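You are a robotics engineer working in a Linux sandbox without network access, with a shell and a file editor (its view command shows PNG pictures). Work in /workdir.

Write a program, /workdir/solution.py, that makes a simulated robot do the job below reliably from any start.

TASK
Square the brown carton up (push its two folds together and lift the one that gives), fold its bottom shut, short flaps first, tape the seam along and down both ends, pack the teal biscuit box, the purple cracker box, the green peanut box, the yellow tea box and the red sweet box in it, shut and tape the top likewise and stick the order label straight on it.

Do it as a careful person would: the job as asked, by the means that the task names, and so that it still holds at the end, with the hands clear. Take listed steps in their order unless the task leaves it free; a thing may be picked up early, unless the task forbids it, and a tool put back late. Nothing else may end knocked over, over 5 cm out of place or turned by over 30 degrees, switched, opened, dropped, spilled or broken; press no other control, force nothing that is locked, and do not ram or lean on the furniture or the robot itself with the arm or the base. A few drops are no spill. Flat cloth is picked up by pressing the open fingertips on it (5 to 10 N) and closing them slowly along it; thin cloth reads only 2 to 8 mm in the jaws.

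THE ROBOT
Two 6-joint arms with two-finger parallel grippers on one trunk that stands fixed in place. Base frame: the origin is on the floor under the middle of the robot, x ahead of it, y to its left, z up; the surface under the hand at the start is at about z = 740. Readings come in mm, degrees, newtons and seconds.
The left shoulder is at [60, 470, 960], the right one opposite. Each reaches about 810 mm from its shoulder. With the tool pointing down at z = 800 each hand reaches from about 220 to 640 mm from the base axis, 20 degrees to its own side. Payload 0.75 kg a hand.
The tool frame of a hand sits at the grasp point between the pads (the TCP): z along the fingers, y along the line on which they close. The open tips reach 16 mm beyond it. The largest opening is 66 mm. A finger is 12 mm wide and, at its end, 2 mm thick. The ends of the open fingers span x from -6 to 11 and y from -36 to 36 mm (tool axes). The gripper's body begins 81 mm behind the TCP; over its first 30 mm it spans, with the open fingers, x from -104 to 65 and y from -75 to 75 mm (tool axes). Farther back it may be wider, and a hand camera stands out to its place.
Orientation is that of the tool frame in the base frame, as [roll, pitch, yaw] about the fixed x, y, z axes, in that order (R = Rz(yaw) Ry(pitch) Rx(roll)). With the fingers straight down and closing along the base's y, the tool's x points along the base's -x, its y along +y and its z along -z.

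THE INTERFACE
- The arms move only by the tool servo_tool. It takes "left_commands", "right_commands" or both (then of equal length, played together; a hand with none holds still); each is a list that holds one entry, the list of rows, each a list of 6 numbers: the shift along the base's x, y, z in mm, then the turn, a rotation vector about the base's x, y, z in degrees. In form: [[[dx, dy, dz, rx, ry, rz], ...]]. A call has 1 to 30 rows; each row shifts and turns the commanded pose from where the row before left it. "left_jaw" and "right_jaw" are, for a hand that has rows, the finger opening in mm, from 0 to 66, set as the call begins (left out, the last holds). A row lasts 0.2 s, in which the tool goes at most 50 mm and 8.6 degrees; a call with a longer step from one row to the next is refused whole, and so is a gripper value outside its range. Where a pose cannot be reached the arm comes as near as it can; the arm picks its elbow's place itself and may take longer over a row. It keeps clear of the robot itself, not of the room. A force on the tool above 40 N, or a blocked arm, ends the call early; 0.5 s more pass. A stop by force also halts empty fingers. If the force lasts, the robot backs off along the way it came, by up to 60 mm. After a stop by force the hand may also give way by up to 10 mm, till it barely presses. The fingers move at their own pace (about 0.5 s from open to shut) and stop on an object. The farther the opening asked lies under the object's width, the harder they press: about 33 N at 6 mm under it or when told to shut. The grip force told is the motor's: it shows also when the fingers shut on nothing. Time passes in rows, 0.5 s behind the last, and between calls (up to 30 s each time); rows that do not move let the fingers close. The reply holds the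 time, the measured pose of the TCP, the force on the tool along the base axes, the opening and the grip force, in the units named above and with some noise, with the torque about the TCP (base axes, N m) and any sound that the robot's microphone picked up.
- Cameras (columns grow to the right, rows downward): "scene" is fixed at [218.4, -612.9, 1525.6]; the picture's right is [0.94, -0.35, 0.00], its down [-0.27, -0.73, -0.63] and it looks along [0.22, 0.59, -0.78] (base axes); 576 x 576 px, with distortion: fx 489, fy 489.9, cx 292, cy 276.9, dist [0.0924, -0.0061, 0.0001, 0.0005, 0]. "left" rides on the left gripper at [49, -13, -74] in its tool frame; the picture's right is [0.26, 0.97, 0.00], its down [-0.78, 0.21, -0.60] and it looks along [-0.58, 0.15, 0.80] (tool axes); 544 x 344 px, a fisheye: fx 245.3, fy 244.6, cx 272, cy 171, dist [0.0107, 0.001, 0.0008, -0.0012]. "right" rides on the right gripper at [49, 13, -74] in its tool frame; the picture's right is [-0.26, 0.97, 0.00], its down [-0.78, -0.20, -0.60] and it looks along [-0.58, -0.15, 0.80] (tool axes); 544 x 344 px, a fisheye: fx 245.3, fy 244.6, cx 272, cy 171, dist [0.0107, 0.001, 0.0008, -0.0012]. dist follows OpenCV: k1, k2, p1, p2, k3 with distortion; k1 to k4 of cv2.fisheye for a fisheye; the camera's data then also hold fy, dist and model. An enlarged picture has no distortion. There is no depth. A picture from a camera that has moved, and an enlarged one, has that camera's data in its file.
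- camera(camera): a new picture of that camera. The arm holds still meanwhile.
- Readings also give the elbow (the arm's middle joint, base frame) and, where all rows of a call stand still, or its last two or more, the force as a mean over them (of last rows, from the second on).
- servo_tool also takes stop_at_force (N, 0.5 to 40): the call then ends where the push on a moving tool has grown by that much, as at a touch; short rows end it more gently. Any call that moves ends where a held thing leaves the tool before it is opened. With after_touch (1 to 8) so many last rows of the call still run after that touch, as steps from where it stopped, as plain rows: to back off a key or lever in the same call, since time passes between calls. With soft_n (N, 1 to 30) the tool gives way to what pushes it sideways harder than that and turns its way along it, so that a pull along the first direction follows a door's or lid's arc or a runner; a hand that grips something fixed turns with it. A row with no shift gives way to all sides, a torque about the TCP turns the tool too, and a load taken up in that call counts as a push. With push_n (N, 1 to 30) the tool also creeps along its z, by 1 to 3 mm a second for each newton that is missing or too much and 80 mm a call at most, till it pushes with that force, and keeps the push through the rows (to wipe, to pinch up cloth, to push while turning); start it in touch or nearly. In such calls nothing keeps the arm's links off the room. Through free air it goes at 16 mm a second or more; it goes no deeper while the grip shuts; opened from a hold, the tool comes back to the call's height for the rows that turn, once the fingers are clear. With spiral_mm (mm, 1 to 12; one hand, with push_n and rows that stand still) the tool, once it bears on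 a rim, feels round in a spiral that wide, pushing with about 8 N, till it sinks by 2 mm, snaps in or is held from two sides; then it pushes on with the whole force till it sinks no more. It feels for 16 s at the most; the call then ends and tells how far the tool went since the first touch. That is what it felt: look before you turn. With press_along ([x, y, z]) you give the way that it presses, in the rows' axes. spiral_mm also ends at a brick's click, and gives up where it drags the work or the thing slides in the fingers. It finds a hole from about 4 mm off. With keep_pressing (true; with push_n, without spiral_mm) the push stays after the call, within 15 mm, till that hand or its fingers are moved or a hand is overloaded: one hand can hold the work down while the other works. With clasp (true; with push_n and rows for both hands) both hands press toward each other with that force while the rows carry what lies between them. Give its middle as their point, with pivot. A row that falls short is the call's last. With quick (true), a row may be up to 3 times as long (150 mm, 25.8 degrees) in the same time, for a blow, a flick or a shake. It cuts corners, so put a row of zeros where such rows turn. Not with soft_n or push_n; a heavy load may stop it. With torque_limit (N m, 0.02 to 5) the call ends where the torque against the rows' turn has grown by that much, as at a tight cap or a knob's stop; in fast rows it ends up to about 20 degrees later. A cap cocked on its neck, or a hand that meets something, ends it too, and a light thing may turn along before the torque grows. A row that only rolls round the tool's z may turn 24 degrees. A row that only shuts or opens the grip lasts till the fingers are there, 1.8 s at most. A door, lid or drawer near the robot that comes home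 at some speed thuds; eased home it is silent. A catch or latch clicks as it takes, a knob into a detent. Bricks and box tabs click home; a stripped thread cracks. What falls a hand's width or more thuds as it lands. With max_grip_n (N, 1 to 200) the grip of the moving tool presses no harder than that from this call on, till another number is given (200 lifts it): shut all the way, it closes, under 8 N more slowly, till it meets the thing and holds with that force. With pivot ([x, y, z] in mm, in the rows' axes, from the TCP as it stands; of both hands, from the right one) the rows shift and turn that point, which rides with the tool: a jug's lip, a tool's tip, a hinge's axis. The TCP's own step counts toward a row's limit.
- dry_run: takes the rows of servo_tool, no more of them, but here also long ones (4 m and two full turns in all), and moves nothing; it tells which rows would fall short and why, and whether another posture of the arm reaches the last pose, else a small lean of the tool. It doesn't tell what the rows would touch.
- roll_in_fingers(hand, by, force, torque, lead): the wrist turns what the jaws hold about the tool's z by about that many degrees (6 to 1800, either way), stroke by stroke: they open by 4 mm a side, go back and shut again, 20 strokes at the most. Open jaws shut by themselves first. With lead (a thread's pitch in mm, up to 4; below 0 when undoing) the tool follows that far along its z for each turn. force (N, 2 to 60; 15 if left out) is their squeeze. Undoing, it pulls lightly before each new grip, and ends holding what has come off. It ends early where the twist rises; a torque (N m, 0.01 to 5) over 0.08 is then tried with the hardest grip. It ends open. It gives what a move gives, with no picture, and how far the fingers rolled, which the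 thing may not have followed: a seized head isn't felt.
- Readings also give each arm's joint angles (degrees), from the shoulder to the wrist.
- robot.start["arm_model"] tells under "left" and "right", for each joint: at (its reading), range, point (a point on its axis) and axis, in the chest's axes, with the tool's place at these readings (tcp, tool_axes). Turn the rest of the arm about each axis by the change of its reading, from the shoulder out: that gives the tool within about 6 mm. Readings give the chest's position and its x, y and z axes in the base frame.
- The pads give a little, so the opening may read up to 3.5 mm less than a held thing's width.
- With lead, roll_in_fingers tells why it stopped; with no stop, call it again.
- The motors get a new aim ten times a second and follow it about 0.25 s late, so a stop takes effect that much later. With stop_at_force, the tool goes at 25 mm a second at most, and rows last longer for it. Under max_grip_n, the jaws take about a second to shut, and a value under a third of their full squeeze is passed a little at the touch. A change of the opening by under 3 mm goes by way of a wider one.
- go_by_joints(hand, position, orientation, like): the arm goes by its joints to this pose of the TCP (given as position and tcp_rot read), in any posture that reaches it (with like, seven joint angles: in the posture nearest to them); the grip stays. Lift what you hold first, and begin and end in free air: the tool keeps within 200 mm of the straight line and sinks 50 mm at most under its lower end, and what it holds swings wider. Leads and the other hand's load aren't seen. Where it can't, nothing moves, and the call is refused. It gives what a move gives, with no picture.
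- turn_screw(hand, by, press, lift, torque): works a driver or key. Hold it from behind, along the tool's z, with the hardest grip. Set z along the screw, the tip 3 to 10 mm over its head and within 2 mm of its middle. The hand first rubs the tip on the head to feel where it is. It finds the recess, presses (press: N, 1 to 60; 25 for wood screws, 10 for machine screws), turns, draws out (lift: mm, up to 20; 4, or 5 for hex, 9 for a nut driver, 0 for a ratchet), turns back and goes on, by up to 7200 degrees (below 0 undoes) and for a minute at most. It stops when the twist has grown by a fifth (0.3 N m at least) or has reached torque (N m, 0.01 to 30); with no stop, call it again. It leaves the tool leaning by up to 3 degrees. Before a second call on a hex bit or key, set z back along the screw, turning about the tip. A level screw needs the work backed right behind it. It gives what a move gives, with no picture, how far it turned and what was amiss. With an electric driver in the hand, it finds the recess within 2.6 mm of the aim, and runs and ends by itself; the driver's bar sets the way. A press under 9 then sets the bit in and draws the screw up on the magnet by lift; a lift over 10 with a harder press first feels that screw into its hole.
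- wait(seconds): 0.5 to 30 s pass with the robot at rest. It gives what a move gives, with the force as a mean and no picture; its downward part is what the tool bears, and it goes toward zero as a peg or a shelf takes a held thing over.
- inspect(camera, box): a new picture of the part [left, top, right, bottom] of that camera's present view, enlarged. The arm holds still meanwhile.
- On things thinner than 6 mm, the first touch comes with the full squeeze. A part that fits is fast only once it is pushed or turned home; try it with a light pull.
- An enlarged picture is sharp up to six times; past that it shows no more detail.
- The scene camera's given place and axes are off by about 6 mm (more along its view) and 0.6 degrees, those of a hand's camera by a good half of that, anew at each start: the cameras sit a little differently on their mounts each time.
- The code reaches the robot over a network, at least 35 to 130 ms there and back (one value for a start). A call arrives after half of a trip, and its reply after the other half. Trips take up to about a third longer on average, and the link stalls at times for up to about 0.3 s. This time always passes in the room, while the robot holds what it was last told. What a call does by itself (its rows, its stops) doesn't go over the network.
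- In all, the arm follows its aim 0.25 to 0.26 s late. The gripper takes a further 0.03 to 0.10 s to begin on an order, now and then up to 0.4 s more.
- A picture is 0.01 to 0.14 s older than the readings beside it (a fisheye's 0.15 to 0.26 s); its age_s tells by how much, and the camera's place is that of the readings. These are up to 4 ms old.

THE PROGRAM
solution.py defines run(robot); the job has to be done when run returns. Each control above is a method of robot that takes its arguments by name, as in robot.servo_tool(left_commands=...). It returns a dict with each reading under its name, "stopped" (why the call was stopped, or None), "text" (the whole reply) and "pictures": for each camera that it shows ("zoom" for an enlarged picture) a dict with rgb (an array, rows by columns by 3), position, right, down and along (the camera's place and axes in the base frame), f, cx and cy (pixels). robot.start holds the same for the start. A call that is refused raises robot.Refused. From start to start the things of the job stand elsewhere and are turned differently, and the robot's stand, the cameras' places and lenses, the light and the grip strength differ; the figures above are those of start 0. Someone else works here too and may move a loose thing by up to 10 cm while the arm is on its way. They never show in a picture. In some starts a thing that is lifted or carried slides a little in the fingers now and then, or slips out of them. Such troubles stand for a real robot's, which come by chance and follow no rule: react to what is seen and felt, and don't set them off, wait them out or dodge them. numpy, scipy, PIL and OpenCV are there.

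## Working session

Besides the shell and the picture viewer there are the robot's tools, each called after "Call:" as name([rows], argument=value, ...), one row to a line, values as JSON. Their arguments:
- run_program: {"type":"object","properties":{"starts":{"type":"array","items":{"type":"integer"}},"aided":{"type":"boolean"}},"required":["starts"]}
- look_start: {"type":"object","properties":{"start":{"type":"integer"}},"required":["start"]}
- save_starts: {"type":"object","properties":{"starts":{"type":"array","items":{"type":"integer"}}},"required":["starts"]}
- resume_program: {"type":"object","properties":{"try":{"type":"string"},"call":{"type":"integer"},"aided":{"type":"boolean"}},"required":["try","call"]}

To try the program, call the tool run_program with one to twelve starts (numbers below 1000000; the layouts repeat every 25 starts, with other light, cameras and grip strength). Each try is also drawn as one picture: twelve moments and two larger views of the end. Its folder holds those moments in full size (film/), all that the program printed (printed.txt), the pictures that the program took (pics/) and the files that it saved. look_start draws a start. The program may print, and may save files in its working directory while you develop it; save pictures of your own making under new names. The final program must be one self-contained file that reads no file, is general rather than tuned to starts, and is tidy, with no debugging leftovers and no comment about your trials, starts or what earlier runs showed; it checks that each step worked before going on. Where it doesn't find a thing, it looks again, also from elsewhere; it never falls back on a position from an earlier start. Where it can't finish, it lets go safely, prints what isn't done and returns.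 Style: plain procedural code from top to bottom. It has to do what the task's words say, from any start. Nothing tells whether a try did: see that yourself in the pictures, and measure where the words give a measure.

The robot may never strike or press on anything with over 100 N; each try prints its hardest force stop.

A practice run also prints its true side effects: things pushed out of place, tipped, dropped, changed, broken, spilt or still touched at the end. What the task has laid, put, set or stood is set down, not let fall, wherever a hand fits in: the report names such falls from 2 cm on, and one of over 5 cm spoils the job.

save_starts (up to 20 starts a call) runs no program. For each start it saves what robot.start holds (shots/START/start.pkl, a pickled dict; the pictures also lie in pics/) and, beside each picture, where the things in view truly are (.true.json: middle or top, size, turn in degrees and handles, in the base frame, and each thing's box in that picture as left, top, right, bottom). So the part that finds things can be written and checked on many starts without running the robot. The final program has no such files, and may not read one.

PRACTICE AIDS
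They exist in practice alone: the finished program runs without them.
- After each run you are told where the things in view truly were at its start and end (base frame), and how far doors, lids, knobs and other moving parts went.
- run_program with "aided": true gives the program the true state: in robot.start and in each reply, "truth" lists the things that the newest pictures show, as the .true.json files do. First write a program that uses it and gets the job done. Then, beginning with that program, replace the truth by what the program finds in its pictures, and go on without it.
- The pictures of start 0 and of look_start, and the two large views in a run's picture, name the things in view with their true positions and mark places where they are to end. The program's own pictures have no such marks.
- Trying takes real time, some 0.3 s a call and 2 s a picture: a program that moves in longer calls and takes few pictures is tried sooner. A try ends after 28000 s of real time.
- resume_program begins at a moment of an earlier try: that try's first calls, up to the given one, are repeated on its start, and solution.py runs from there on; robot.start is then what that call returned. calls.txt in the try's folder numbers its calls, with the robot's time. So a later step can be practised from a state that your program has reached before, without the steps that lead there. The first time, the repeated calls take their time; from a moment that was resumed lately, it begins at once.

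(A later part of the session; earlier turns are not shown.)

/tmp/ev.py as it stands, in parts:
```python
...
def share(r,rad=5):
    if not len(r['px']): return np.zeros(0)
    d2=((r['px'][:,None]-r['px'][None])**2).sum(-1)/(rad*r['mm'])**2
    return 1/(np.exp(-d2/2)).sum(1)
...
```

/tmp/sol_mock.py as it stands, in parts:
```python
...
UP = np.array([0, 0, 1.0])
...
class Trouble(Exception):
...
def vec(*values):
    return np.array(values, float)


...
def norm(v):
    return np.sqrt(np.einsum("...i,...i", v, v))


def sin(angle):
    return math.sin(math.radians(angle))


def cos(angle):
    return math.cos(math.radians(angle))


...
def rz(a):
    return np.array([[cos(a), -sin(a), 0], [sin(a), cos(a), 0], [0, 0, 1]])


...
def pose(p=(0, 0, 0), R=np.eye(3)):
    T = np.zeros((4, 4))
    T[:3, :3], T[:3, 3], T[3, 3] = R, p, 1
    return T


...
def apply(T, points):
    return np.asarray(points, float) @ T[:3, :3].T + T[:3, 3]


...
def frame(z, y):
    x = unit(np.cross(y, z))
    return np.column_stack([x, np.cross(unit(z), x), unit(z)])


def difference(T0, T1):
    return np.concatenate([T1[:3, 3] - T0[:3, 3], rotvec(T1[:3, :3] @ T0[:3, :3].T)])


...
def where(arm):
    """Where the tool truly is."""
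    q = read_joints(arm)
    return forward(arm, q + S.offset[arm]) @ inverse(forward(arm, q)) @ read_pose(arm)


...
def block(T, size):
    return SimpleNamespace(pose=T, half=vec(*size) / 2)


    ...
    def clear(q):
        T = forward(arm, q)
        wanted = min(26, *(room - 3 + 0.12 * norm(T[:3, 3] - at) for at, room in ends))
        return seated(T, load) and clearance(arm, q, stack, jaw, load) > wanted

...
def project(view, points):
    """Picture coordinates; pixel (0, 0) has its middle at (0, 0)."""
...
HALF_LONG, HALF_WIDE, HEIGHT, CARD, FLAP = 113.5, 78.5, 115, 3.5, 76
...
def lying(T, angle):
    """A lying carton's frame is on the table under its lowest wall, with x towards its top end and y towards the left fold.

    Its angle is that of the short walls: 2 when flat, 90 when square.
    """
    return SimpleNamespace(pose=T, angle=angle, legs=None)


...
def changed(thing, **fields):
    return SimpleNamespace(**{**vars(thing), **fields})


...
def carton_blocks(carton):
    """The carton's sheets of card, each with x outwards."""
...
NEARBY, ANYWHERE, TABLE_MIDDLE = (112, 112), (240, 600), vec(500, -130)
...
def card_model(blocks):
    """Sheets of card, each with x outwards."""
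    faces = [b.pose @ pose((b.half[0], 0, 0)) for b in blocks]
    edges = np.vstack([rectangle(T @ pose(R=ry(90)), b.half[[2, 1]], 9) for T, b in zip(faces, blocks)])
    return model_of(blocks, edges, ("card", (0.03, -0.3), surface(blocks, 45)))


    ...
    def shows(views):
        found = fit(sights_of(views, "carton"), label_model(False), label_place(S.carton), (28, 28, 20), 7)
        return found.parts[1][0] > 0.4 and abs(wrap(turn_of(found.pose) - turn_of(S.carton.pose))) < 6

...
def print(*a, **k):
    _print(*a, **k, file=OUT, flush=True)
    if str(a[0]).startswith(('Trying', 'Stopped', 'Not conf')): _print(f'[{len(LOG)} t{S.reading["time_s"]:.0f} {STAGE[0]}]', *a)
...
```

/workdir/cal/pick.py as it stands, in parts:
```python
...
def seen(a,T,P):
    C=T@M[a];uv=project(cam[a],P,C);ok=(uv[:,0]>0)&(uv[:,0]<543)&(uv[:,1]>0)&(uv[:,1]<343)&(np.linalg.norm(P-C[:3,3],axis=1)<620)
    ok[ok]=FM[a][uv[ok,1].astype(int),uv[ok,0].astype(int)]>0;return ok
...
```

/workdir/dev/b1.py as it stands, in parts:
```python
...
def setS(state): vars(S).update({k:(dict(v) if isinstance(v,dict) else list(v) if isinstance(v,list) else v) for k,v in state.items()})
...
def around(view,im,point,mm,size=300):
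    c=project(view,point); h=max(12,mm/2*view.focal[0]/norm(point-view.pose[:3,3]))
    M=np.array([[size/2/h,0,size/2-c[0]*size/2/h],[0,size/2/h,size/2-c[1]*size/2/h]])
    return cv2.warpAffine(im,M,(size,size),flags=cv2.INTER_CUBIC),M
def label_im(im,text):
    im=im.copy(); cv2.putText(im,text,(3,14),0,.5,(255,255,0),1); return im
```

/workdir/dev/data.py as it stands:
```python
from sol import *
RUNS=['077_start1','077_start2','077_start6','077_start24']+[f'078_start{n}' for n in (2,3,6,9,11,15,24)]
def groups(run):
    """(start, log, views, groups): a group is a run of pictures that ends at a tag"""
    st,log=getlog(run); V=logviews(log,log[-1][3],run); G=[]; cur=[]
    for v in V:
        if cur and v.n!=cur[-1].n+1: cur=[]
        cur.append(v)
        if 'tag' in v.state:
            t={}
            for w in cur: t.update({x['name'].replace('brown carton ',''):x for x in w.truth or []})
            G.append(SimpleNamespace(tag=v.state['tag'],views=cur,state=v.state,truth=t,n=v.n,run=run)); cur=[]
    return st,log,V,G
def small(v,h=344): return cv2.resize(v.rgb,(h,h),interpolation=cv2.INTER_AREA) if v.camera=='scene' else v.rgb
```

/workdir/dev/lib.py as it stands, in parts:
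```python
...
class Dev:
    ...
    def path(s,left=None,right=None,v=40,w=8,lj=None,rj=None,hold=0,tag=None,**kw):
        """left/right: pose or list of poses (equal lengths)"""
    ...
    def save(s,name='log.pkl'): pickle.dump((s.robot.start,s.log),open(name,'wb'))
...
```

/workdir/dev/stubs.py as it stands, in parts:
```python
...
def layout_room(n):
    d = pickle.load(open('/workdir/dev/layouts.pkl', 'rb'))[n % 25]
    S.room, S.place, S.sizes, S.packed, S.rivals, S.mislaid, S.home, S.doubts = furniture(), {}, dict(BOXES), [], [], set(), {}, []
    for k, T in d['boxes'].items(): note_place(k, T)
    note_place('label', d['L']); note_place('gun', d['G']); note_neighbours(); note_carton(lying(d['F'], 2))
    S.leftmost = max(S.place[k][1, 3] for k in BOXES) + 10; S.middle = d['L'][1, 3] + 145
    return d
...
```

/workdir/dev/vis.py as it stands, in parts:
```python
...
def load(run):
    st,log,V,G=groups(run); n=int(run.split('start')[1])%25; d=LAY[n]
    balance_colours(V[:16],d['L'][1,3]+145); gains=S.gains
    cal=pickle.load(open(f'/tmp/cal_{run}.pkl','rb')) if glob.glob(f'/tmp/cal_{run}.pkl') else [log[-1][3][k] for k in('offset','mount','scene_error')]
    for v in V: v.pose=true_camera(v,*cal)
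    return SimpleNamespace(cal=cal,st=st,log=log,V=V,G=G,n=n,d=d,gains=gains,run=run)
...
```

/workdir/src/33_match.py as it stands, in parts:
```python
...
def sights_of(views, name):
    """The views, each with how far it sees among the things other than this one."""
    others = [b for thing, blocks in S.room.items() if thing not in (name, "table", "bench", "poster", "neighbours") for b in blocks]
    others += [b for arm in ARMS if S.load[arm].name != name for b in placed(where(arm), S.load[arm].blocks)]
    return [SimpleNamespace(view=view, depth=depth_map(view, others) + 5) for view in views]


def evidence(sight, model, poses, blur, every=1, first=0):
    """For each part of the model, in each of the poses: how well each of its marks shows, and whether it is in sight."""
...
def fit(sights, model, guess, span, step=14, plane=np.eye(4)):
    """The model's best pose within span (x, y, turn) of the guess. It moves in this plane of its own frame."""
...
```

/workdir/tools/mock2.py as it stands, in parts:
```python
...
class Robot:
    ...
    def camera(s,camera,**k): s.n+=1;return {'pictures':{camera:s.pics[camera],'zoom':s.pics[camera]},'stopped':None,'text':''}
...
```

```bash
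cd /workdir; cat > /tmp/v1.py <<'EOF'
import sys; sys.path.insert(0,'/workdir/dev')
from b1 import *
D=pickle.load(open('/workdir/dev/cset.pkl','rb'))
ims=[]
for run,n in (('111',177),('111',224),('106',497),('106',564),('109',221),('109',236),('101',142),('108',460)):
    d=next(d for d in D if d['run'][-3:]==run and d['n']==n); v=d['views'][0]
    ims.append(label_im(around(v,v.rgb,d['true'].pose[:3,3]+UP*(80+d['true'].legs),400,300)[0],f"{run} {n} {d['true'].flaps}"))
put(ims,4)
EOF
timeout 300 python3 /tmp/v1.py; grep -E '^(==|  <|Trying|Stopped|   ->)|STOP' runs/079_start111/marks.txt | cut -c1-190 | awk '/== stand_up/{p=1} p' | head -34 | tail -22
```

```text
== fold_long_flap [2] call 135 t 275 cpu 55
  <139> carton s ok [73, 75] 0.42/0.6 0.96/0.4 [ 385. -184.] h131 legs 74 [90, 90, 0, 0] moved 0,-2,-0 err 7,3,-0.2 TRUE h132 legs 74 [89, 93, -1, -2] 0.4s
  <145> carton s ok [76, 79, 59, 79] 0.42/0.7 0.95/0.4 [ 382. -188.] h131 legs 74 [90, 90, 52, 0] moved -3,-5,0 err 6,3,-0.3 TRUE h132 legs 74 [89, 91, 52, -2] 0.7s
== fold_long_flap [3] call 145 t 294 cpu 56
  <149> carton s ok [73, 73] 0.41/0.7 0.96/0.4 [ 382. -188.] h131 legs 74 [90, 90, 52, 0] moved 0,-0,0 err 6,3,-0.3 TRUE h132 legs 74 [89, 91, 52, -2] 0.5s
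== hold_flaps [] call 152 t 307 cpu 57
  <158> carton slr ok [59, 60, 11, 26, 26, 48] 0.37/0.7 0.95/0.4 [ 374. -200.] h133 legs 74 [90, 90, 73, 80] moved -8,-12,1 err 7,-2,1.2 TRUE h132 legs 74 [90, 91, 74, 82] 1.5s
Trying again: the left hand cannot get at the long flaps.
== recover [] call 158 t 316 cpu 59
  <167> carton sr ok [58, 59, 80, 45] 0.40/0.8 0.97/0.5 [ 370. -196.] h131 legs 74 [90, 90, 52, 52] moved -4,4,-2 err 5,4,0.4 TRUE h131 legs 74 [89, 90, 51, 48] 0.9s
== fold_long_flap [2] call 167 t 334 cpu 60
  <171> carton s ok [50, 50, 50, 26] 0.36/0.6 0.95/0.4 [ 373. -200.] h130 legs 74 [90, 90, 52, 52] moved 2,-4,-1 err 7,1,-0.2 TRUE h131 legs 74 [89, 90, 51, 48] 0.7s
  <177> carton s ok [58, 59, 59, 59, 59, 33] 0.38/0.6 0.96/0.4 [ 380. -194.] h131 legs 74 [90, 90, 52, 52] moved 7,6,0 err 7,1,-0.6 TRUE h131 legs 74 [89, 90, 53, 48] 1.0s
== fold_long_flap [3] call 177 t 354 cpu 62
  <181> carton s ok [59, 59, 58, 29] 0.39/0.6 0.96/0.4 [ 380. -196.] h131 legs 74 [90, 90, 52, 52] moved 0,-2,0 err 7,0,-0.5 TRUE h131 legs 74 [89, 90, 53, 48] 0.7s
== hold_flaps [] call 184 t 368 cpu 63
  <190> carton slr ok [58, 54, 3, 3, 3, 26] 0.39/0.6 0.91/0.4 [ 358. -216.] h135 legs 74 [90, 90, 73, 80] moved -22,-21,4 err 7,-4,-0.4 TRUE h135 legs 74 [89, 90, 74, 79] 1.5s
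  <198> carton sl NO [41, 9, -46, -22] 0.33/0.7 0.96/0.4 [ 358. -216.] h135 legs 74 [90, 90, 90, 90] moved 0,0,0 err 5,-6,-0.6 TRUE h135 legs 74 [90, 90, 90, 90] 1.0s
== peer [] call 198 t 386 cpu 65
  <203> carton rs NO [24, 29, -5, -5] 0.77/0.1 0.00/0.1 [ 358. -216.] h135 legs 74 [90, 90, 90, 90] moved 0,0,0 err 5,-6,-0.4 TRUE h135 legs 74 [90, 90, 90, 90] 1.5s
== peer [] call 203 t 397 cpu 67
  <208> carton rs NO [24, 30, -5, -5] 0.77/0.1 0.00/0.1 [ 358. -216.] h135 legs 74 [90, 90, 90, 90] moved 0,0,0 err 5,-7,-0.4 TRUE h135 legs 74 [90, 90, 90, 90] 1.6s
```

View /workdir/view/m.png

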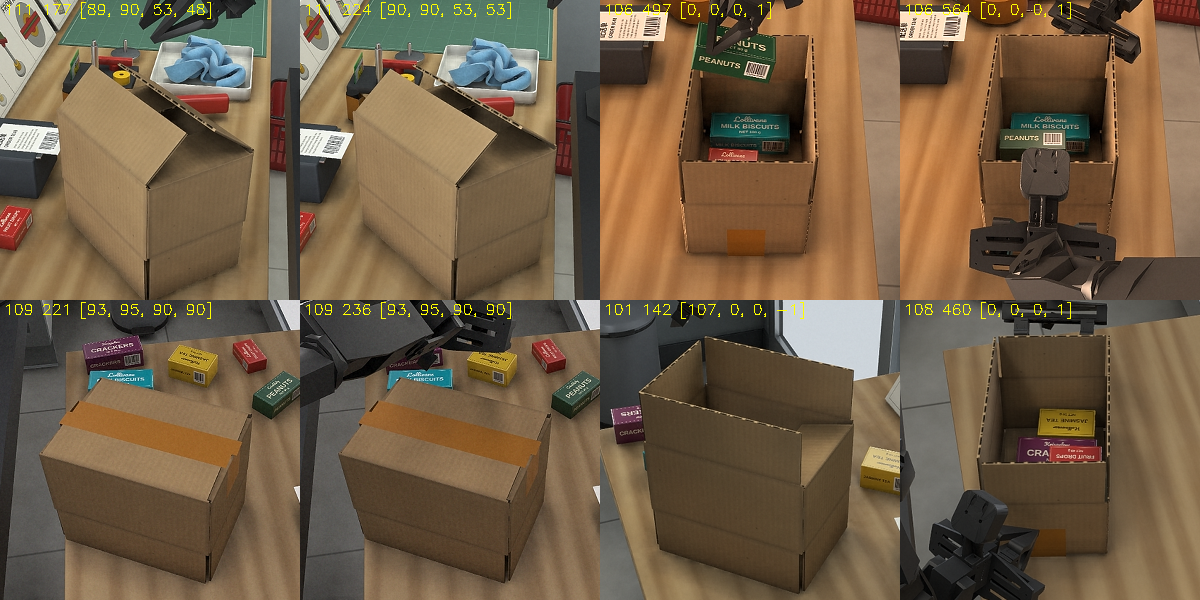

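```bash
cd /workdir; cat > /tmp/ev2.py <<'EOF'
import sys; sys.path.insert(0,'/tmp')
from ev import *
import ev
for s in F:
    if s['run'][-3:]=='111' and any(k=='half>52' for k,_ in s['alts']) and s['n'] not in (158,190): s['base'],s['alts']=s['alts'][0][1],[('52>half',s['base'])]
    if s['run'][-3:] in('106','108') and s['alts'] and s['alts'][0][0].startswith('short0 0') and 440<s['n']<600: s['alts']=[(k+'F',a) for k,a in s['alts']]
def brief(name,f):
    M=collections.defaultdict(list)
    for s in F:
        b=sum(f(r) for r in s['base'])
        for k,a in s['alts']: M[k].append(b-sum(f(r) for r in a))
    print(f'{name:14s}',' '.join(f'{np.min(M[k]):4.0f}/{np.median(M[k]):<3.0f}' for k in sorted(M))); return sorted(M)
def var(r,k=2,kf=2,base=.25,drop3=False,dropside=False,h=.025,dd=False):
    g=r['g'][2]; kk=np.where(r['kind']==1,kf,k); a=np.maximum(g[0]-kk*g[1],0); s=a/(a+h)-base
    if drop3: s=s*(r['kind']!=3)
    if dropside: s=s*~((r['kind']==2)&(np.abs(np.abs(r['P'][:,1])-72)<.3))
    return (s*share(r)).sum()*1.4 if dd else s.sum()
print(brief('old',var))
brief('dd',lambda r:var(r,dd=True))
brief('drop3',lambda r:var(r,drop3=True))
brief('dropboth',lambda r:var(r,drop3=True,dropside=True))
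brief('dropboth kf1',lambda r:var(r,kf=1,drop3=True,dropside=True))
brief('db k1.3 b.35',lambda r:var(r,k=1.3,kf=1.3,base=.35,drop3=True,dropside=True))
brief('db k1 b.4',lambda r:var(r,k=1,kf=1,base=.4,drop3=True,dropside=True))
brief('db k1 b.33',lambda r:var(r,k=1,kf=1,base=.33,drop3=True,dropside=True))
brief('d3 k1 b.33',lambda r:var(r,k=1,kf=1,base=.33,drop3=True))
brief('k1 b.33',lambda r:var(r,k=1,kf=1,base=.33))
brief('dd k1 b.33',lambda r:var(r,k=1,kf=1,base=.33,dd=True))
brief('dd kf1',lambda r:var(r,kf=1,dd=True))
EOF
python3 /tmp/ev2.py | cut -c1-330
```

```text
old              14/20     3/32     4/15     0/12     1/42    -5/23     1/14     2/9      1/14    -9/5     -2/7     -2/6      2/13     2/13    -2/6     -0/4    -16/24     7/46 
['52>half', 'half>52', 'near 0>52', 'near 52>0', 'open>shut', 'open>shutF', 'short0 0>45', 'short0 0>45F', 'short0 0>90', 'short0 0>90F', 'short0 90>0', 'short0 90>45', 'short1 0>45', 'short1 0>90', 'short1 90>0', 'short1 90>45', 'shut>52', 'shut>open']
dd               11/13     6/28     5/13     3/13     6/29     3/17     2/10    -1/8      2/10    -8/5     -1/7     -0/7      2/9      2/9      0/6     -0/3    -15/19     4/19 
drop3            15/21     3/30     6/17     5/13    23/55    19/34     1/14     1/8      3/12   -10/5     -2/10    -5/6      2/12     2/12    -0/6      0/6    -10/19   -25/16 
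dropboth         15/20     1/28     3/16     5/13    15/52    11/26    -1/7      0/6     -2/7     -3/3     -2/7     -5/3      1/6      2/6      0/6     -2/3    -10/19   -19/18 
dropboth kf1     19/23     2/26     5/19     5/14    23/60    20/34     0/9      1/8     -3/9     -2/4     -2/6     -6/2      1/7      2/8      0/6     -3/4     -9/18   -25/14 
db k1.3 b.35     16/22     2/28     4/18     6/14    19/56    15/35    -1/8      0/7     -3/7     -2/4     -1/7     -5/3      2/7      2/7      0/7     -2/4     -9/18   -19/14 
db k1 b.4        17/22     1/27     4/19     6/14    22/56    19/38     0/8      0/8     -3/8     -1/4     -1/7     -5/4      2/8      3/7      0/7     -2/4     -8/18   -22/12 
db k1 b.33       17/23     1/27     4/17     6/14    16/52    15/32    -0/8      1/8     -3/9     -1/4     -2/7     -6/3      2/7      2/7      0/7     -2/4     -7/19   -16/17 
d3 k1 b.33       18/24     3/29     6/20     5/13    24/57    20/40     3/15     1/9      3/13    -9/6     -1/10    -6/7      2/13     2/13     0/7     -0/6     -7/20   -22/18 
k1 b.33          17/23     3/28     3/17     3/14    -1/39    -6/24     2/15     3/10     1/15    -9/5     -1/8     -2/6      2/13     2/13     0/8     -1/5    -12/23     9/49 
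dd k1 b.33       14/15     7/28     6/15     4/13     6/27     4/18     4/11     3/9      3/11    -7/4     -0/8     -0/7      3/9      2/9      0/7     -1/5    -11/19     5/21 
dd kf1           14/15     5/27     5/16     3/12    15/39    11/26     5/11     3/9      5/12    -6/6     -2/7     -0/6      2/10     2/11     0/6     -0/4    -15/17     0/13 
```

```bash
cd /workdir; for n in 100 101 102 106 108 109 111 115 118 119 123; do echo "$n $(grep -E 'pressed \|L.*|past \|' runs/079_start$n/marks.txt | grep -B1 -A3 -m1 past | sed 's/.*|R//; s/ r[0-9]* F.*//' | tr '\n' ' ') $(grep -A3 squared runs/079_start$n/marks.txt | grep -m1 carton | sed 's/.*\] h\(.*\) moved/h\1 moved/')"; done; python3 - <<'EOF'
from PIL import Image; import glob
f=sorted(glob.glob('/workdir/runs/079_start115/pics/*.png')); print(f[-4:])
ims=[Image.open(x).convert('RGB') for x in f[-3:]]
M=Image.new('RGB',(sum(i.width for i in ims),max(i.height for i in ims))); x=0
for i in ims: M.paste(i,(x,0)); x+=i.width
M.save('/workdir/view/m.png')
EOF
```

```text
100  [  -7 -112  155] e[ 3  0 -1]  [ -6 -80 153] e[3 1 0]  [ -6 -49 145] e[3 2 1]  [-15 -19 119] e[ -6   5 -11]  [ -9  -1 112] e[0 1 1]  h-9 angle 90 moved -9,-6,-2 err -3,-3,-0.7 TRUE h-8 angle 90 5.0s
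101  [ -13 -112  155] e[-2  1  0]  [-17 -74 153] e[-6  7 -1]  [-18 -41 141] e[-7 11 -3]  [-16 -17 124] e[-5  6 -6]  [-11  -4 114] e[ 0 -2  2]  h10 angle 92 moved 9,-9,6 err -4,-12,-0.1 TRUE h10 angle 88 4.8s
102  [ -12 -263  155] e[ 2  0 -1]  [  -9 -234  155] e[ 5 -2  1]  [  -9 -200  147] e[5 1 1]  [ -19 -169  121] e[ -5   5 -10]  [ -13 -155  113] e[ 0 -3  1]  h-7 angle 90 moved -17,-4,-7 err 6,-3,-0.1 TRUE h-7 angle 90 4.6s
106  [  -7 -116  154] e[ 4 -2 -1]  [ -4 -85 153] e[ 7 -2  0]  [ -2 -54 145] e[ 9 -1  1]  [-13 -26 122] e[-3 -1 -7]  [-10  -7 111] e[ 0 -3  1]  h-25 angle 92 moved -24,-2,-5 err -2,1,-0.8 TRUE h-24 angle 92 4.8s
108  [  -9 -161  154] e[ 1  0 -1]  [ -12 -125  152] e[-2  5  0]  [-16 -89 142] e[-6 11 -2]  [-17 -65 119] e[ -8   8 -10]  [-10 -51 112] e[ 0 -1  1]  h15 angle 90 moved 20,-1,6 err 3,-2,0.3 TRUE h15 angle 90 4.6s
109  [ -38 -215  155] e[ 1  0 -1]  [ -37 -184  154] e[1 1 0]  [ -41 -146  145] e[-4  8 -1]  [ -43 -121  120] e[ -5   6 -10]  [ -38 -107  113] e[ 0 -3  1]  h5 angle 84 moved 2,10,-2 err 3,18,-0.1 TRUE h5 angle 91 3.6s
111  [ -35 -114  157] e[ 4 -2 -1]  [-34 -80 156] e[4 0 0]  [-35 -43 146] e[ 3  8 -1]  [-39 -19 126] e[-1  4 -7]  [-36  -4 115] e[ 1 -3  1]  h6 angle 88 moved -4,-3,-4 err 7,5,-0.2 TRUE h6 angle 89 4.5s
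115  [ -17 -113  154] e[-3  1 -1]  [-21 -78 152] e[-6  5  0]  [-24 -44 142] e[-10   9  -2]  [-21 -21 122] e[-7  4 -7]  [-16  -4 112] e[-2  0  1]  h-18 angle 88 moved 0,0,0 err -15,11,-5.5 TRUE h-12 angle 104 5.0s
118  [  -6 -116  154] e[ 4 -3  0]  [ -4 -83 153] e[ 6 -1  1]  [ -9 -47 142] e[ 2  5 -2]  [-14 -21 121] e[-4  4 -9]  [ -9  -7 112] e[ 1 -4  1]  h-2 angle 90 moved -17,-8,-6 err -7,-1,-0.7 TRUE h-1 angle 90 4.8s
119  [ -36 -166  154] e[ 2 -1 -2]  [ -33 -136  155] e[ 5 -2  2]  [ -30 -104  150] e[8 0 5]  [-43 -73 119] e[ -5   3 -11]  [-36 -54 113] e[1 0 1]  h-18 angle 90 moved -19,-4,-6 err -1,2,-0.2 TRUE h-18 angle 91 3.7s
123  [ -36 -111  156] e[ 2  3 -2]  [-35 -81 154] e[ 3  2 -1]  [-36 -48 146] e[2 5 0]  [-38 -18 129] e[-1  7 -3]  [-37   0 112] e[ 0  3 -1]  h-2 angle 92 moved -7,-1,-4 err -7,1,-0.1 TRUE h-2 angle 92 5.1s
['/workdir/runs/079_start115/pics/045_right.png', '/workdir/runs/079_start115/pics/082_zoom.png', '/workdir/runs/079_start115/pics/085_right.png', '/workdir/runs/079_start115/pics/086_scene.png']
```

View /workdir/view/m.png

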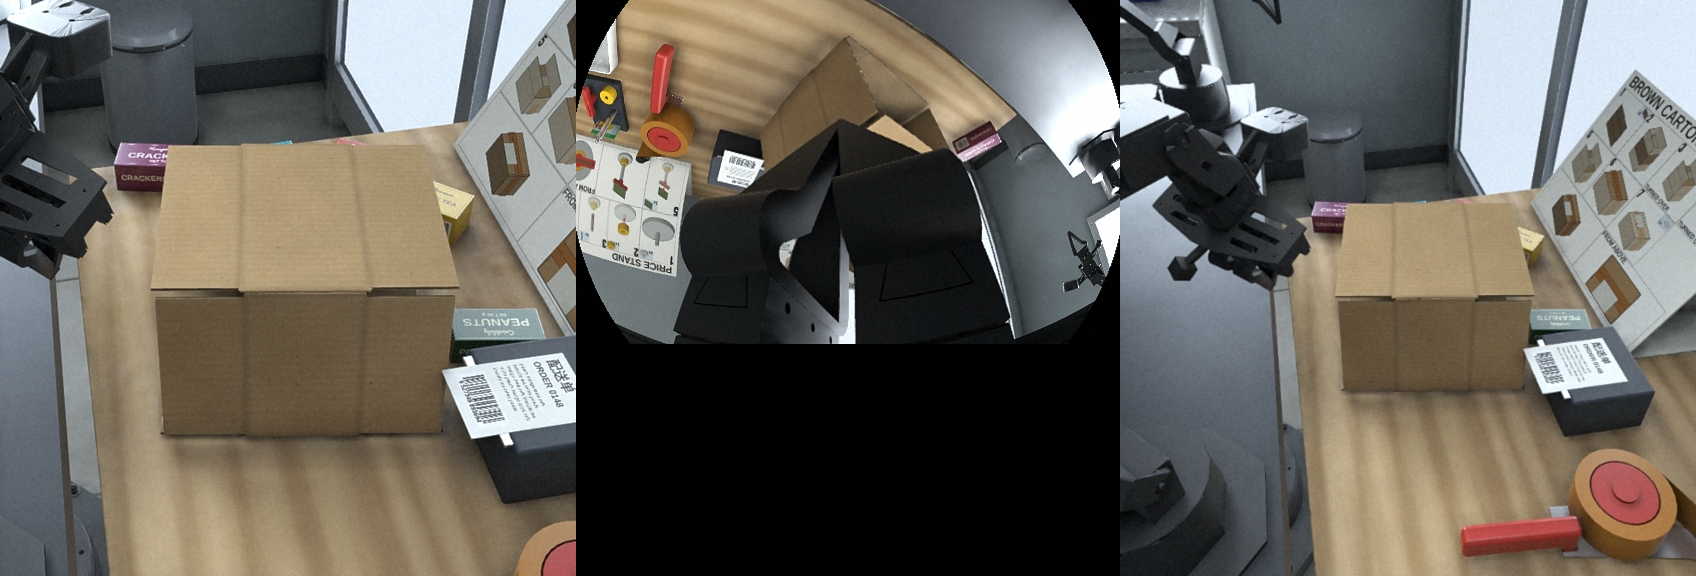

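```bash
cd /workdir; cat > /tmp/v3.py <<'EOF'
import sys; sys.path.insert(0,'/workdir/dev')
from b1 import *
D=pickle.load(open('/workdir/dev/cset.pkl','rb'))
T=[d for d in D if d['true'].legs is None]; pickle.dump(T,open('/workdir/dev/tset.pkl','wb'))
ims=[];seen=set()
for d in T:
    c=d['true']
    if c.angle<60 or d['run'] in seen: continue
    seen.add(d['run']); setS(d['state']); sights=sights_of(d['views'],'carton'); m=card_model(carton_blocks(changed(c,pose=np.eye(4))))
    f=fit(sights,m,c.pose,(10,10,2),5); s=sights[0]; v=s.view; (shows,clear),_=evidence(s,m,f.pose[None],1)
    im,M=around(v,v.rgb,c.pose[:3,3]+UP*80,460,330); px=project(v,apply(f.pose,m.parts[0][2][:,0]))@M[:,:2].T+M[:,2]
    for p,a,k in zip(px,shows[0],clear[0]):
        if k: cv2.circle(im,(int(p[0]),int(p[1])),1,(0,255,0) if a>.35 else (255,0,0),-1)
    ims.append(label_im(im,f"{d['run'][-3:]} {f.score:.0f} {c.angle}"))
put(ims[:8],4)
EOF
timeout 300 python3 /tmp/v3.py
```

```text
(no output)
```

View /workdir/view/m.png

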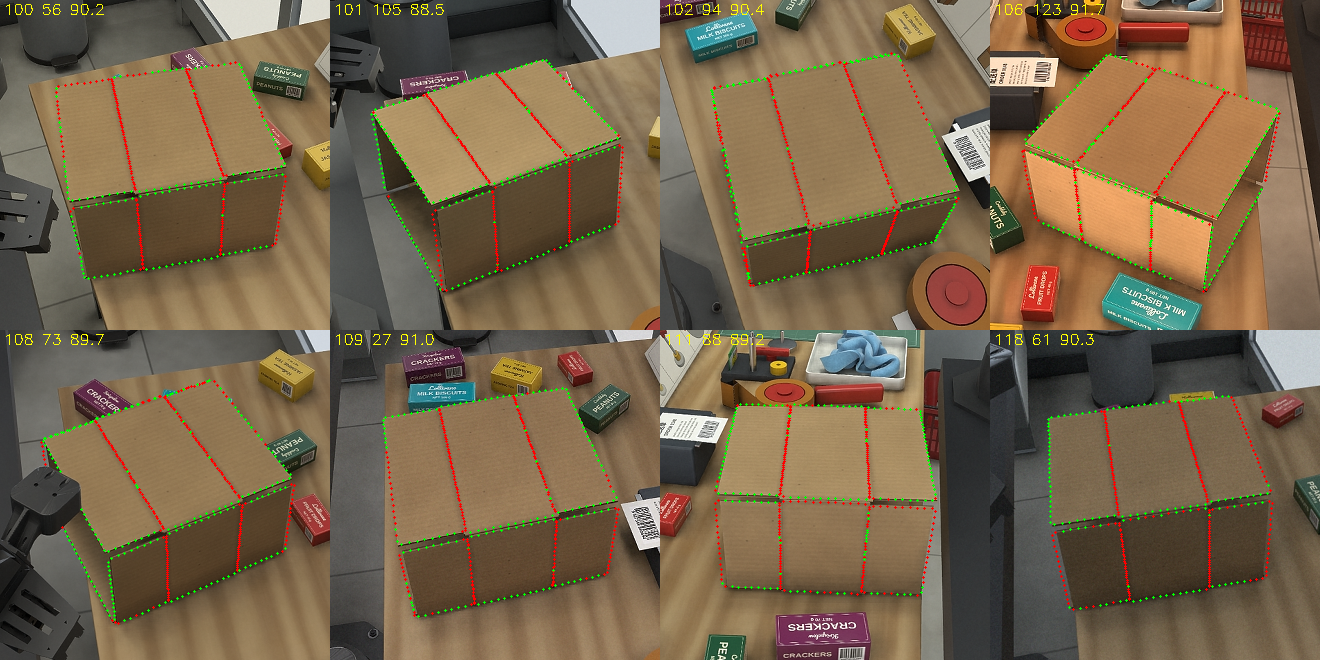

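```bash
cd /workdir; cat > /tmp/v3.py <<'EOF'
import sys; sys.path.insert(0,'/workdir/dev')
from b1 import *
T=pickle.load(open('/workdir/dev/tset.pkl','rb'))
def simple(tube,slit):
    rise = vec(0, -cos(tube.angle), sin(tube.angle)) * 150
    corners= [vec(0, 110, CARD), vec(0, -110, CARD), vec(0, -110, CARD) + rise, vec(0, 110, CARD) + rise]
    return [block(tube.pose @ pose((a + b) / 2, frame((1, 0, 0), a - b)) @ pose((CARD / 2, 0, 0)), (CARD, norm(b - a) - slit, 263)) for a, b in zip(corners, corners[1:] + corners[:1])]
rng=np.random.default_rng(0)
for d in T:
    c=d['true']; setS(d['state']); sights=sights_of(d['views'],'carton'); o=f"{d['run'][-3:]} {d['n']:3d} {''.join(v.camera[0] for v in d['views']):3s} a{c.angle:3.0f}"
    g=c.pose@pose((*rng.uniform(-25,25,2),0),rz(rng.uniform(-6,6)))
    for f in (tube_blocks,lambda t:simple(t,0),lambda t:simple(t,4)):
        m=card_model(f(changed(c,pose=np.eye(4)))); r=fit(sights,m,fit(sights,m,g,(*NEARBY,30)).pose,(10,10,2),5); e=difference(c.pose,r.pose)
        o+=f" | {r.score:4.0f} {r.parts[0][0]:.2f} e{e[0]:3.0f},{e[1]:3.0f},{e[5]:4.1f}"
    if c.angle>60:
        o+=' | '
        for a in (50,60,70,80,90,100,110):
            m=card_model(simple(lying(np.eye(4),a),4)); o+=f"{fit(sights,m,g,(42,42,10),7).score:4.0f}"
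    print(o)
    for v in d['views']: v.maps={}
EOF
timeout 580 python3 /tmp/v3.py
```

```text
100  30 sr  a  2 |  110 0.37 e -3,  1, 0.1 |  133 0.49 e -3,  3, 0.2 |  133 0.49 e -3,  1, 0.2
100  35 sr  a  2 |   39 0.38 e  0, -1,-0.8 |   47 0.46 e -0,  3,-0.5 |   52 0.49 e  0,  0,-0.7
100  67 sr  a 90 |   54 0.36 e  0, -0,-0.7 |   73 0.51 e  0,  0,-0.3 |   69 0.49 e -0, -2,-0.6 |  -14 -21   2  20  67  21  17
100  71 sr  a 90 |   79 0.40 e  1, -1,-1.1 |   91 0.56 e -0, -0,-0.8 |   90 0.56 e  0, -2,-1.1 |  -21 -26   4  63  87  61 -10
101  30 sr  a  2 |  119 0.39 e -1, -3,-0.2 |  142 0.54 e -2, -5, 0.0 |  141 0.54 e -2, -2, 0.2
101  35 sl  a  2 |   56 0.35 e -1, -3,-0.1 |   73 0.46 e -2, -4, 0.1 |   73 0.46 e -2, -2, 0.1
101  55 sl  a  2 |   62 0.37 e -2, -2, 1.0 |   78 0.48 e -2, -5, 0.9 |   80 0.49 e -0, -2, 0.2
101  71 sr  a  2 |  116 0.40 e -1, -3,-0.3 |  136 0.55 e  2, -4,-1.2 |  138 0.55 e  2, -3,-1.1
101  78 slr a  2 |   73 0.40 e  1, -2,-1.1 |  100 0.54 e  2, -4,-0.9 |  107 0.56 e  0, -1,-0.8
101 107 sr  a 88 |  105 0.44 e -0, -4,-0.5 |  115 0.56 e  0, -3,-0.3 |  125 0.59 e -2, -2, 0.2 |  -23 -44  23  79 119  79  12
101 111 sr  a 88 |  102 0.42 e -0, -3,-0.1 |  134 0.66 e -0, -4, 0.6 |  127 0.64 e -1, -1, 0.2 |  -12 -28 -18  70 127  65  10
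102  35 slr a  2 |   95 0.40 e -0, -2,-0.0 |  102 0.49 e -1, -5, 0.1 |  102 0.49 e -0, -2, 0.0
102  68 sr  a 90 |   93 0.37 e -1, -1, 0.1 |   98 0.47 e -0, -1, 0.1 |  107 0.49 e -0, -1,-0.1 |  -11 -28  38  50  99  43   5
102  72 sr  a 90 |   93 0.40 e -1, -2, 0.4 |  107 0.53 e -1, -2, 0.2 |  114 0.56 e -0, -1,-0.1 |  -24  -5   0  67 108  71   1
103  30 sr  a  2 |  123 0.41 e -1, -1, 0.1 |  127 0.53 e -1, -2, 0.3 |  137 0.56 e -0,  0, 0.1
106  30 sr  a  2 |  141 0.43 e  2,  0, 0.1 |  111 0.50 e  4,  3,-0.3 |  117 0.52 e  4,  1,-0.6
106  37 slr a  2 |   78 0.40 e  1,  2, 0.1 |   80 0.50 e  0,  1, 0.4 |   90 0.53 e  0,  3, 0.5
106  69 sr  a 92 |  122 0.43 e  0, -0,-0.6 |  117 0.57 e  1,  1,-0.3 |  113 0.56 e  1,  1,-0.5 |  -15 -15  20  98 103  76  10
106  73 sr  a 92 |   96 0.42 e  0, -0,-0.5 |   85 0.53 e -1,  0,-0.9 |   79 0.51 e -1, -1,-1.0 |  -13 -10 -12  99  72  93  21
108  30 sr  a  2 |  110 0.40 e  0, -1,-0.7 |  142 0.55 e -1,  3,-0.5 |  135 0.54 e -1,  1,-0.3
108  37 slr a  2 |   86 0.42 e  1, -0,-0.9 |   90 0.51 e  0, -5,-0.8 |   91 0.52 e  0, -2,-0.6
108  69 sr  a 90 |   74 0.39 e  0, -1, 0.3 |   75 0.47 e  1, -1,-1.2 |   84 0.49 e  2, -2,-0.2 |  -19   8   3  37  82  48  31
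108  75 sr  a 90 |  103 0.45 e -1, -1, 0.0 |   77 0.50 e -0, -1, 0.6 |   80 0.50 e -0, -2,-0.5 |  -12  -1  20  75  77  80 -11
109  35 slr a  2 |   59 0.35 e  0, -1,-0.4 |   76 0.48 e -1,  1,-0.2 |   80 0.49 e -0, -1,-0.2
109  65 s   a 91 |   27 0.32 e -1, -1,-0.5 |   45 0.46 e  1, -2, 0.6 |   42 0.45 e  0,  1,-0.0 |   -6  -8  26  50  33  28  -2
109  69 sr  a 91 |   59 0.36 e -0, -1,-0.6 |   78 0.52 e  1, -1, 0.5 |   73 0.50 e  1,  1, 0.2 |  -16 -16 -13  86  65  73  14
111  30 sr  a  2 |  103 0.39 e -0, -1,-0.0 |  119 0.53 e -1,  2,-0.0 |  106 0.50 e  0, -1,-0.0
111  35 sl  a  2 |   75 0.43 e  1, -2,-0.0 |   91 0.55 e  1, -5,-0.1 |   91 0.56 e  1, -4,-0.0
111  51 sr  a  2 |   84 0.36 e -0, -0,-0.0 |  102 0.51 e -1,  3, 0.1 |   97 0.50 e -1,  1, 0.3
111  56 sr  a  2 |   56 0.42 e -0, -0,-0.0 |   70 0.57 e -1,  3,-0.0 |   72 0.58 e -1,  2, 0.3
111  88 sr  a 89 |   89 0.39 e  0, -0,-0.2 |  113 0.58 e  0,  2, 0.7 |  110 0.57 e -0,  1, 0.4 |  -12  -6   1  49 110  26 -20
111  92 sr  a 89 |   35 0.32 e -0, -2, 0.9 |   59 0.46 e -4,  1, 0.8 |   66 0.48 e  0, -2, 0.9 |  -17   9  13  61  62  50 -20
118  30 sr  a  2 |   93 0.35 e -0, -1,-0.3 |  116 0.46 e -1,  2,-0.2 |  110 0.45 e  0, -0,-0.5
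118  35 sr  a  2 |   42 0.38 e  0, -1,-0.6 |   49 0.44 e  1, -4,-0.8 |   49 0.45 e  2, -0,-0.9
118  69 sr  a 90 |   61 0.37 e -0, -2,-0.5 |   95 0.55 e  1, -2,-0.5 |   86 0.52 e  1, -3,-0.5 |  -30 -26  33  55  84  51  13
118  73 sr  a 90 |   51 0.35 e -0, -2,-0.5 |   84 0.53 e  1, -1,-0.8 |   80 0.52 e  1, -3,-0.3 |  -33 -42 -31  72  78  64  -0
119  35 slr a  2 |   37 0.29 e  0,  2,-0.9 |   79 0.47 e -2,  3,-0.3 |   77 0.47 e -2,  1,-0.5
119  49 s   a  2 |   85 0.43 e -2,  1, 0.6 |   92 0.57 e -2,  5, 0.7 |   97 0.59 e -3,  2, 0.6
119  56 slr a  2 |   77 0.37 e -2,  1, 0.5 |  104 0.52 e -2,  4, 0.5 |  110 0.53 e -2,  1, 0.5
119  88 s   a 91 |  110 0.50 e  0,  1, 0.2 |  109 0.64 e  1,  2,-0.4 |  108 0.64 e  0,  1,-0.6 |   14   3  27  64 103  57 -13
119  92 sr  a 91 |  142 0.49 e -1,  1,-0.1 |  123 0.62 e  1,  1,-0.4 |  129 0.63 e -0,  1,-0.7 |    3  -7   8  98 127 100   4
123  30 sr  a  2 |   90 0.35 e -1, -1, 0.5 |  123 0.47 e -1,  2, 0.4 |  121 0.47 e -1, -0, 0.5
123  37 slr a  2 |   57 0.32 e -2, -1, 0.5 |   94 0.47 e -1, -4, 0.5 |   87 0.45 e -1, -1, 0.6
123  70 sr  a  2 |   96 0.37 e -2, -1, 0.1 |  131 0.52 e -2,  2, 0.2 |  128 0.52 e -1,  1, 0.2
123  75 sr  a  2 |   48 0.39 e -2, -0, 0.2 |   61 0.49 e -1,  4, 0.1 |   61 0.49 e -0,  2, 0.0
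123 108 sr  a 92 |   38 0.32 e -1,  0, 0.1 |   79 0.50 e -3,  0, 0.3 |   64 0.46 e -1,  2, 0.1 |   -4  -8   5  29  46  41  18
123 112 sr  a 92 |   34 0.31 e -0,  0,-0.8 |   68 0.47 e -1,  0,-0.9 |   64 0.46 e -2,  2, 0.1 |  -22 -12 -13  65  50  59  17
```

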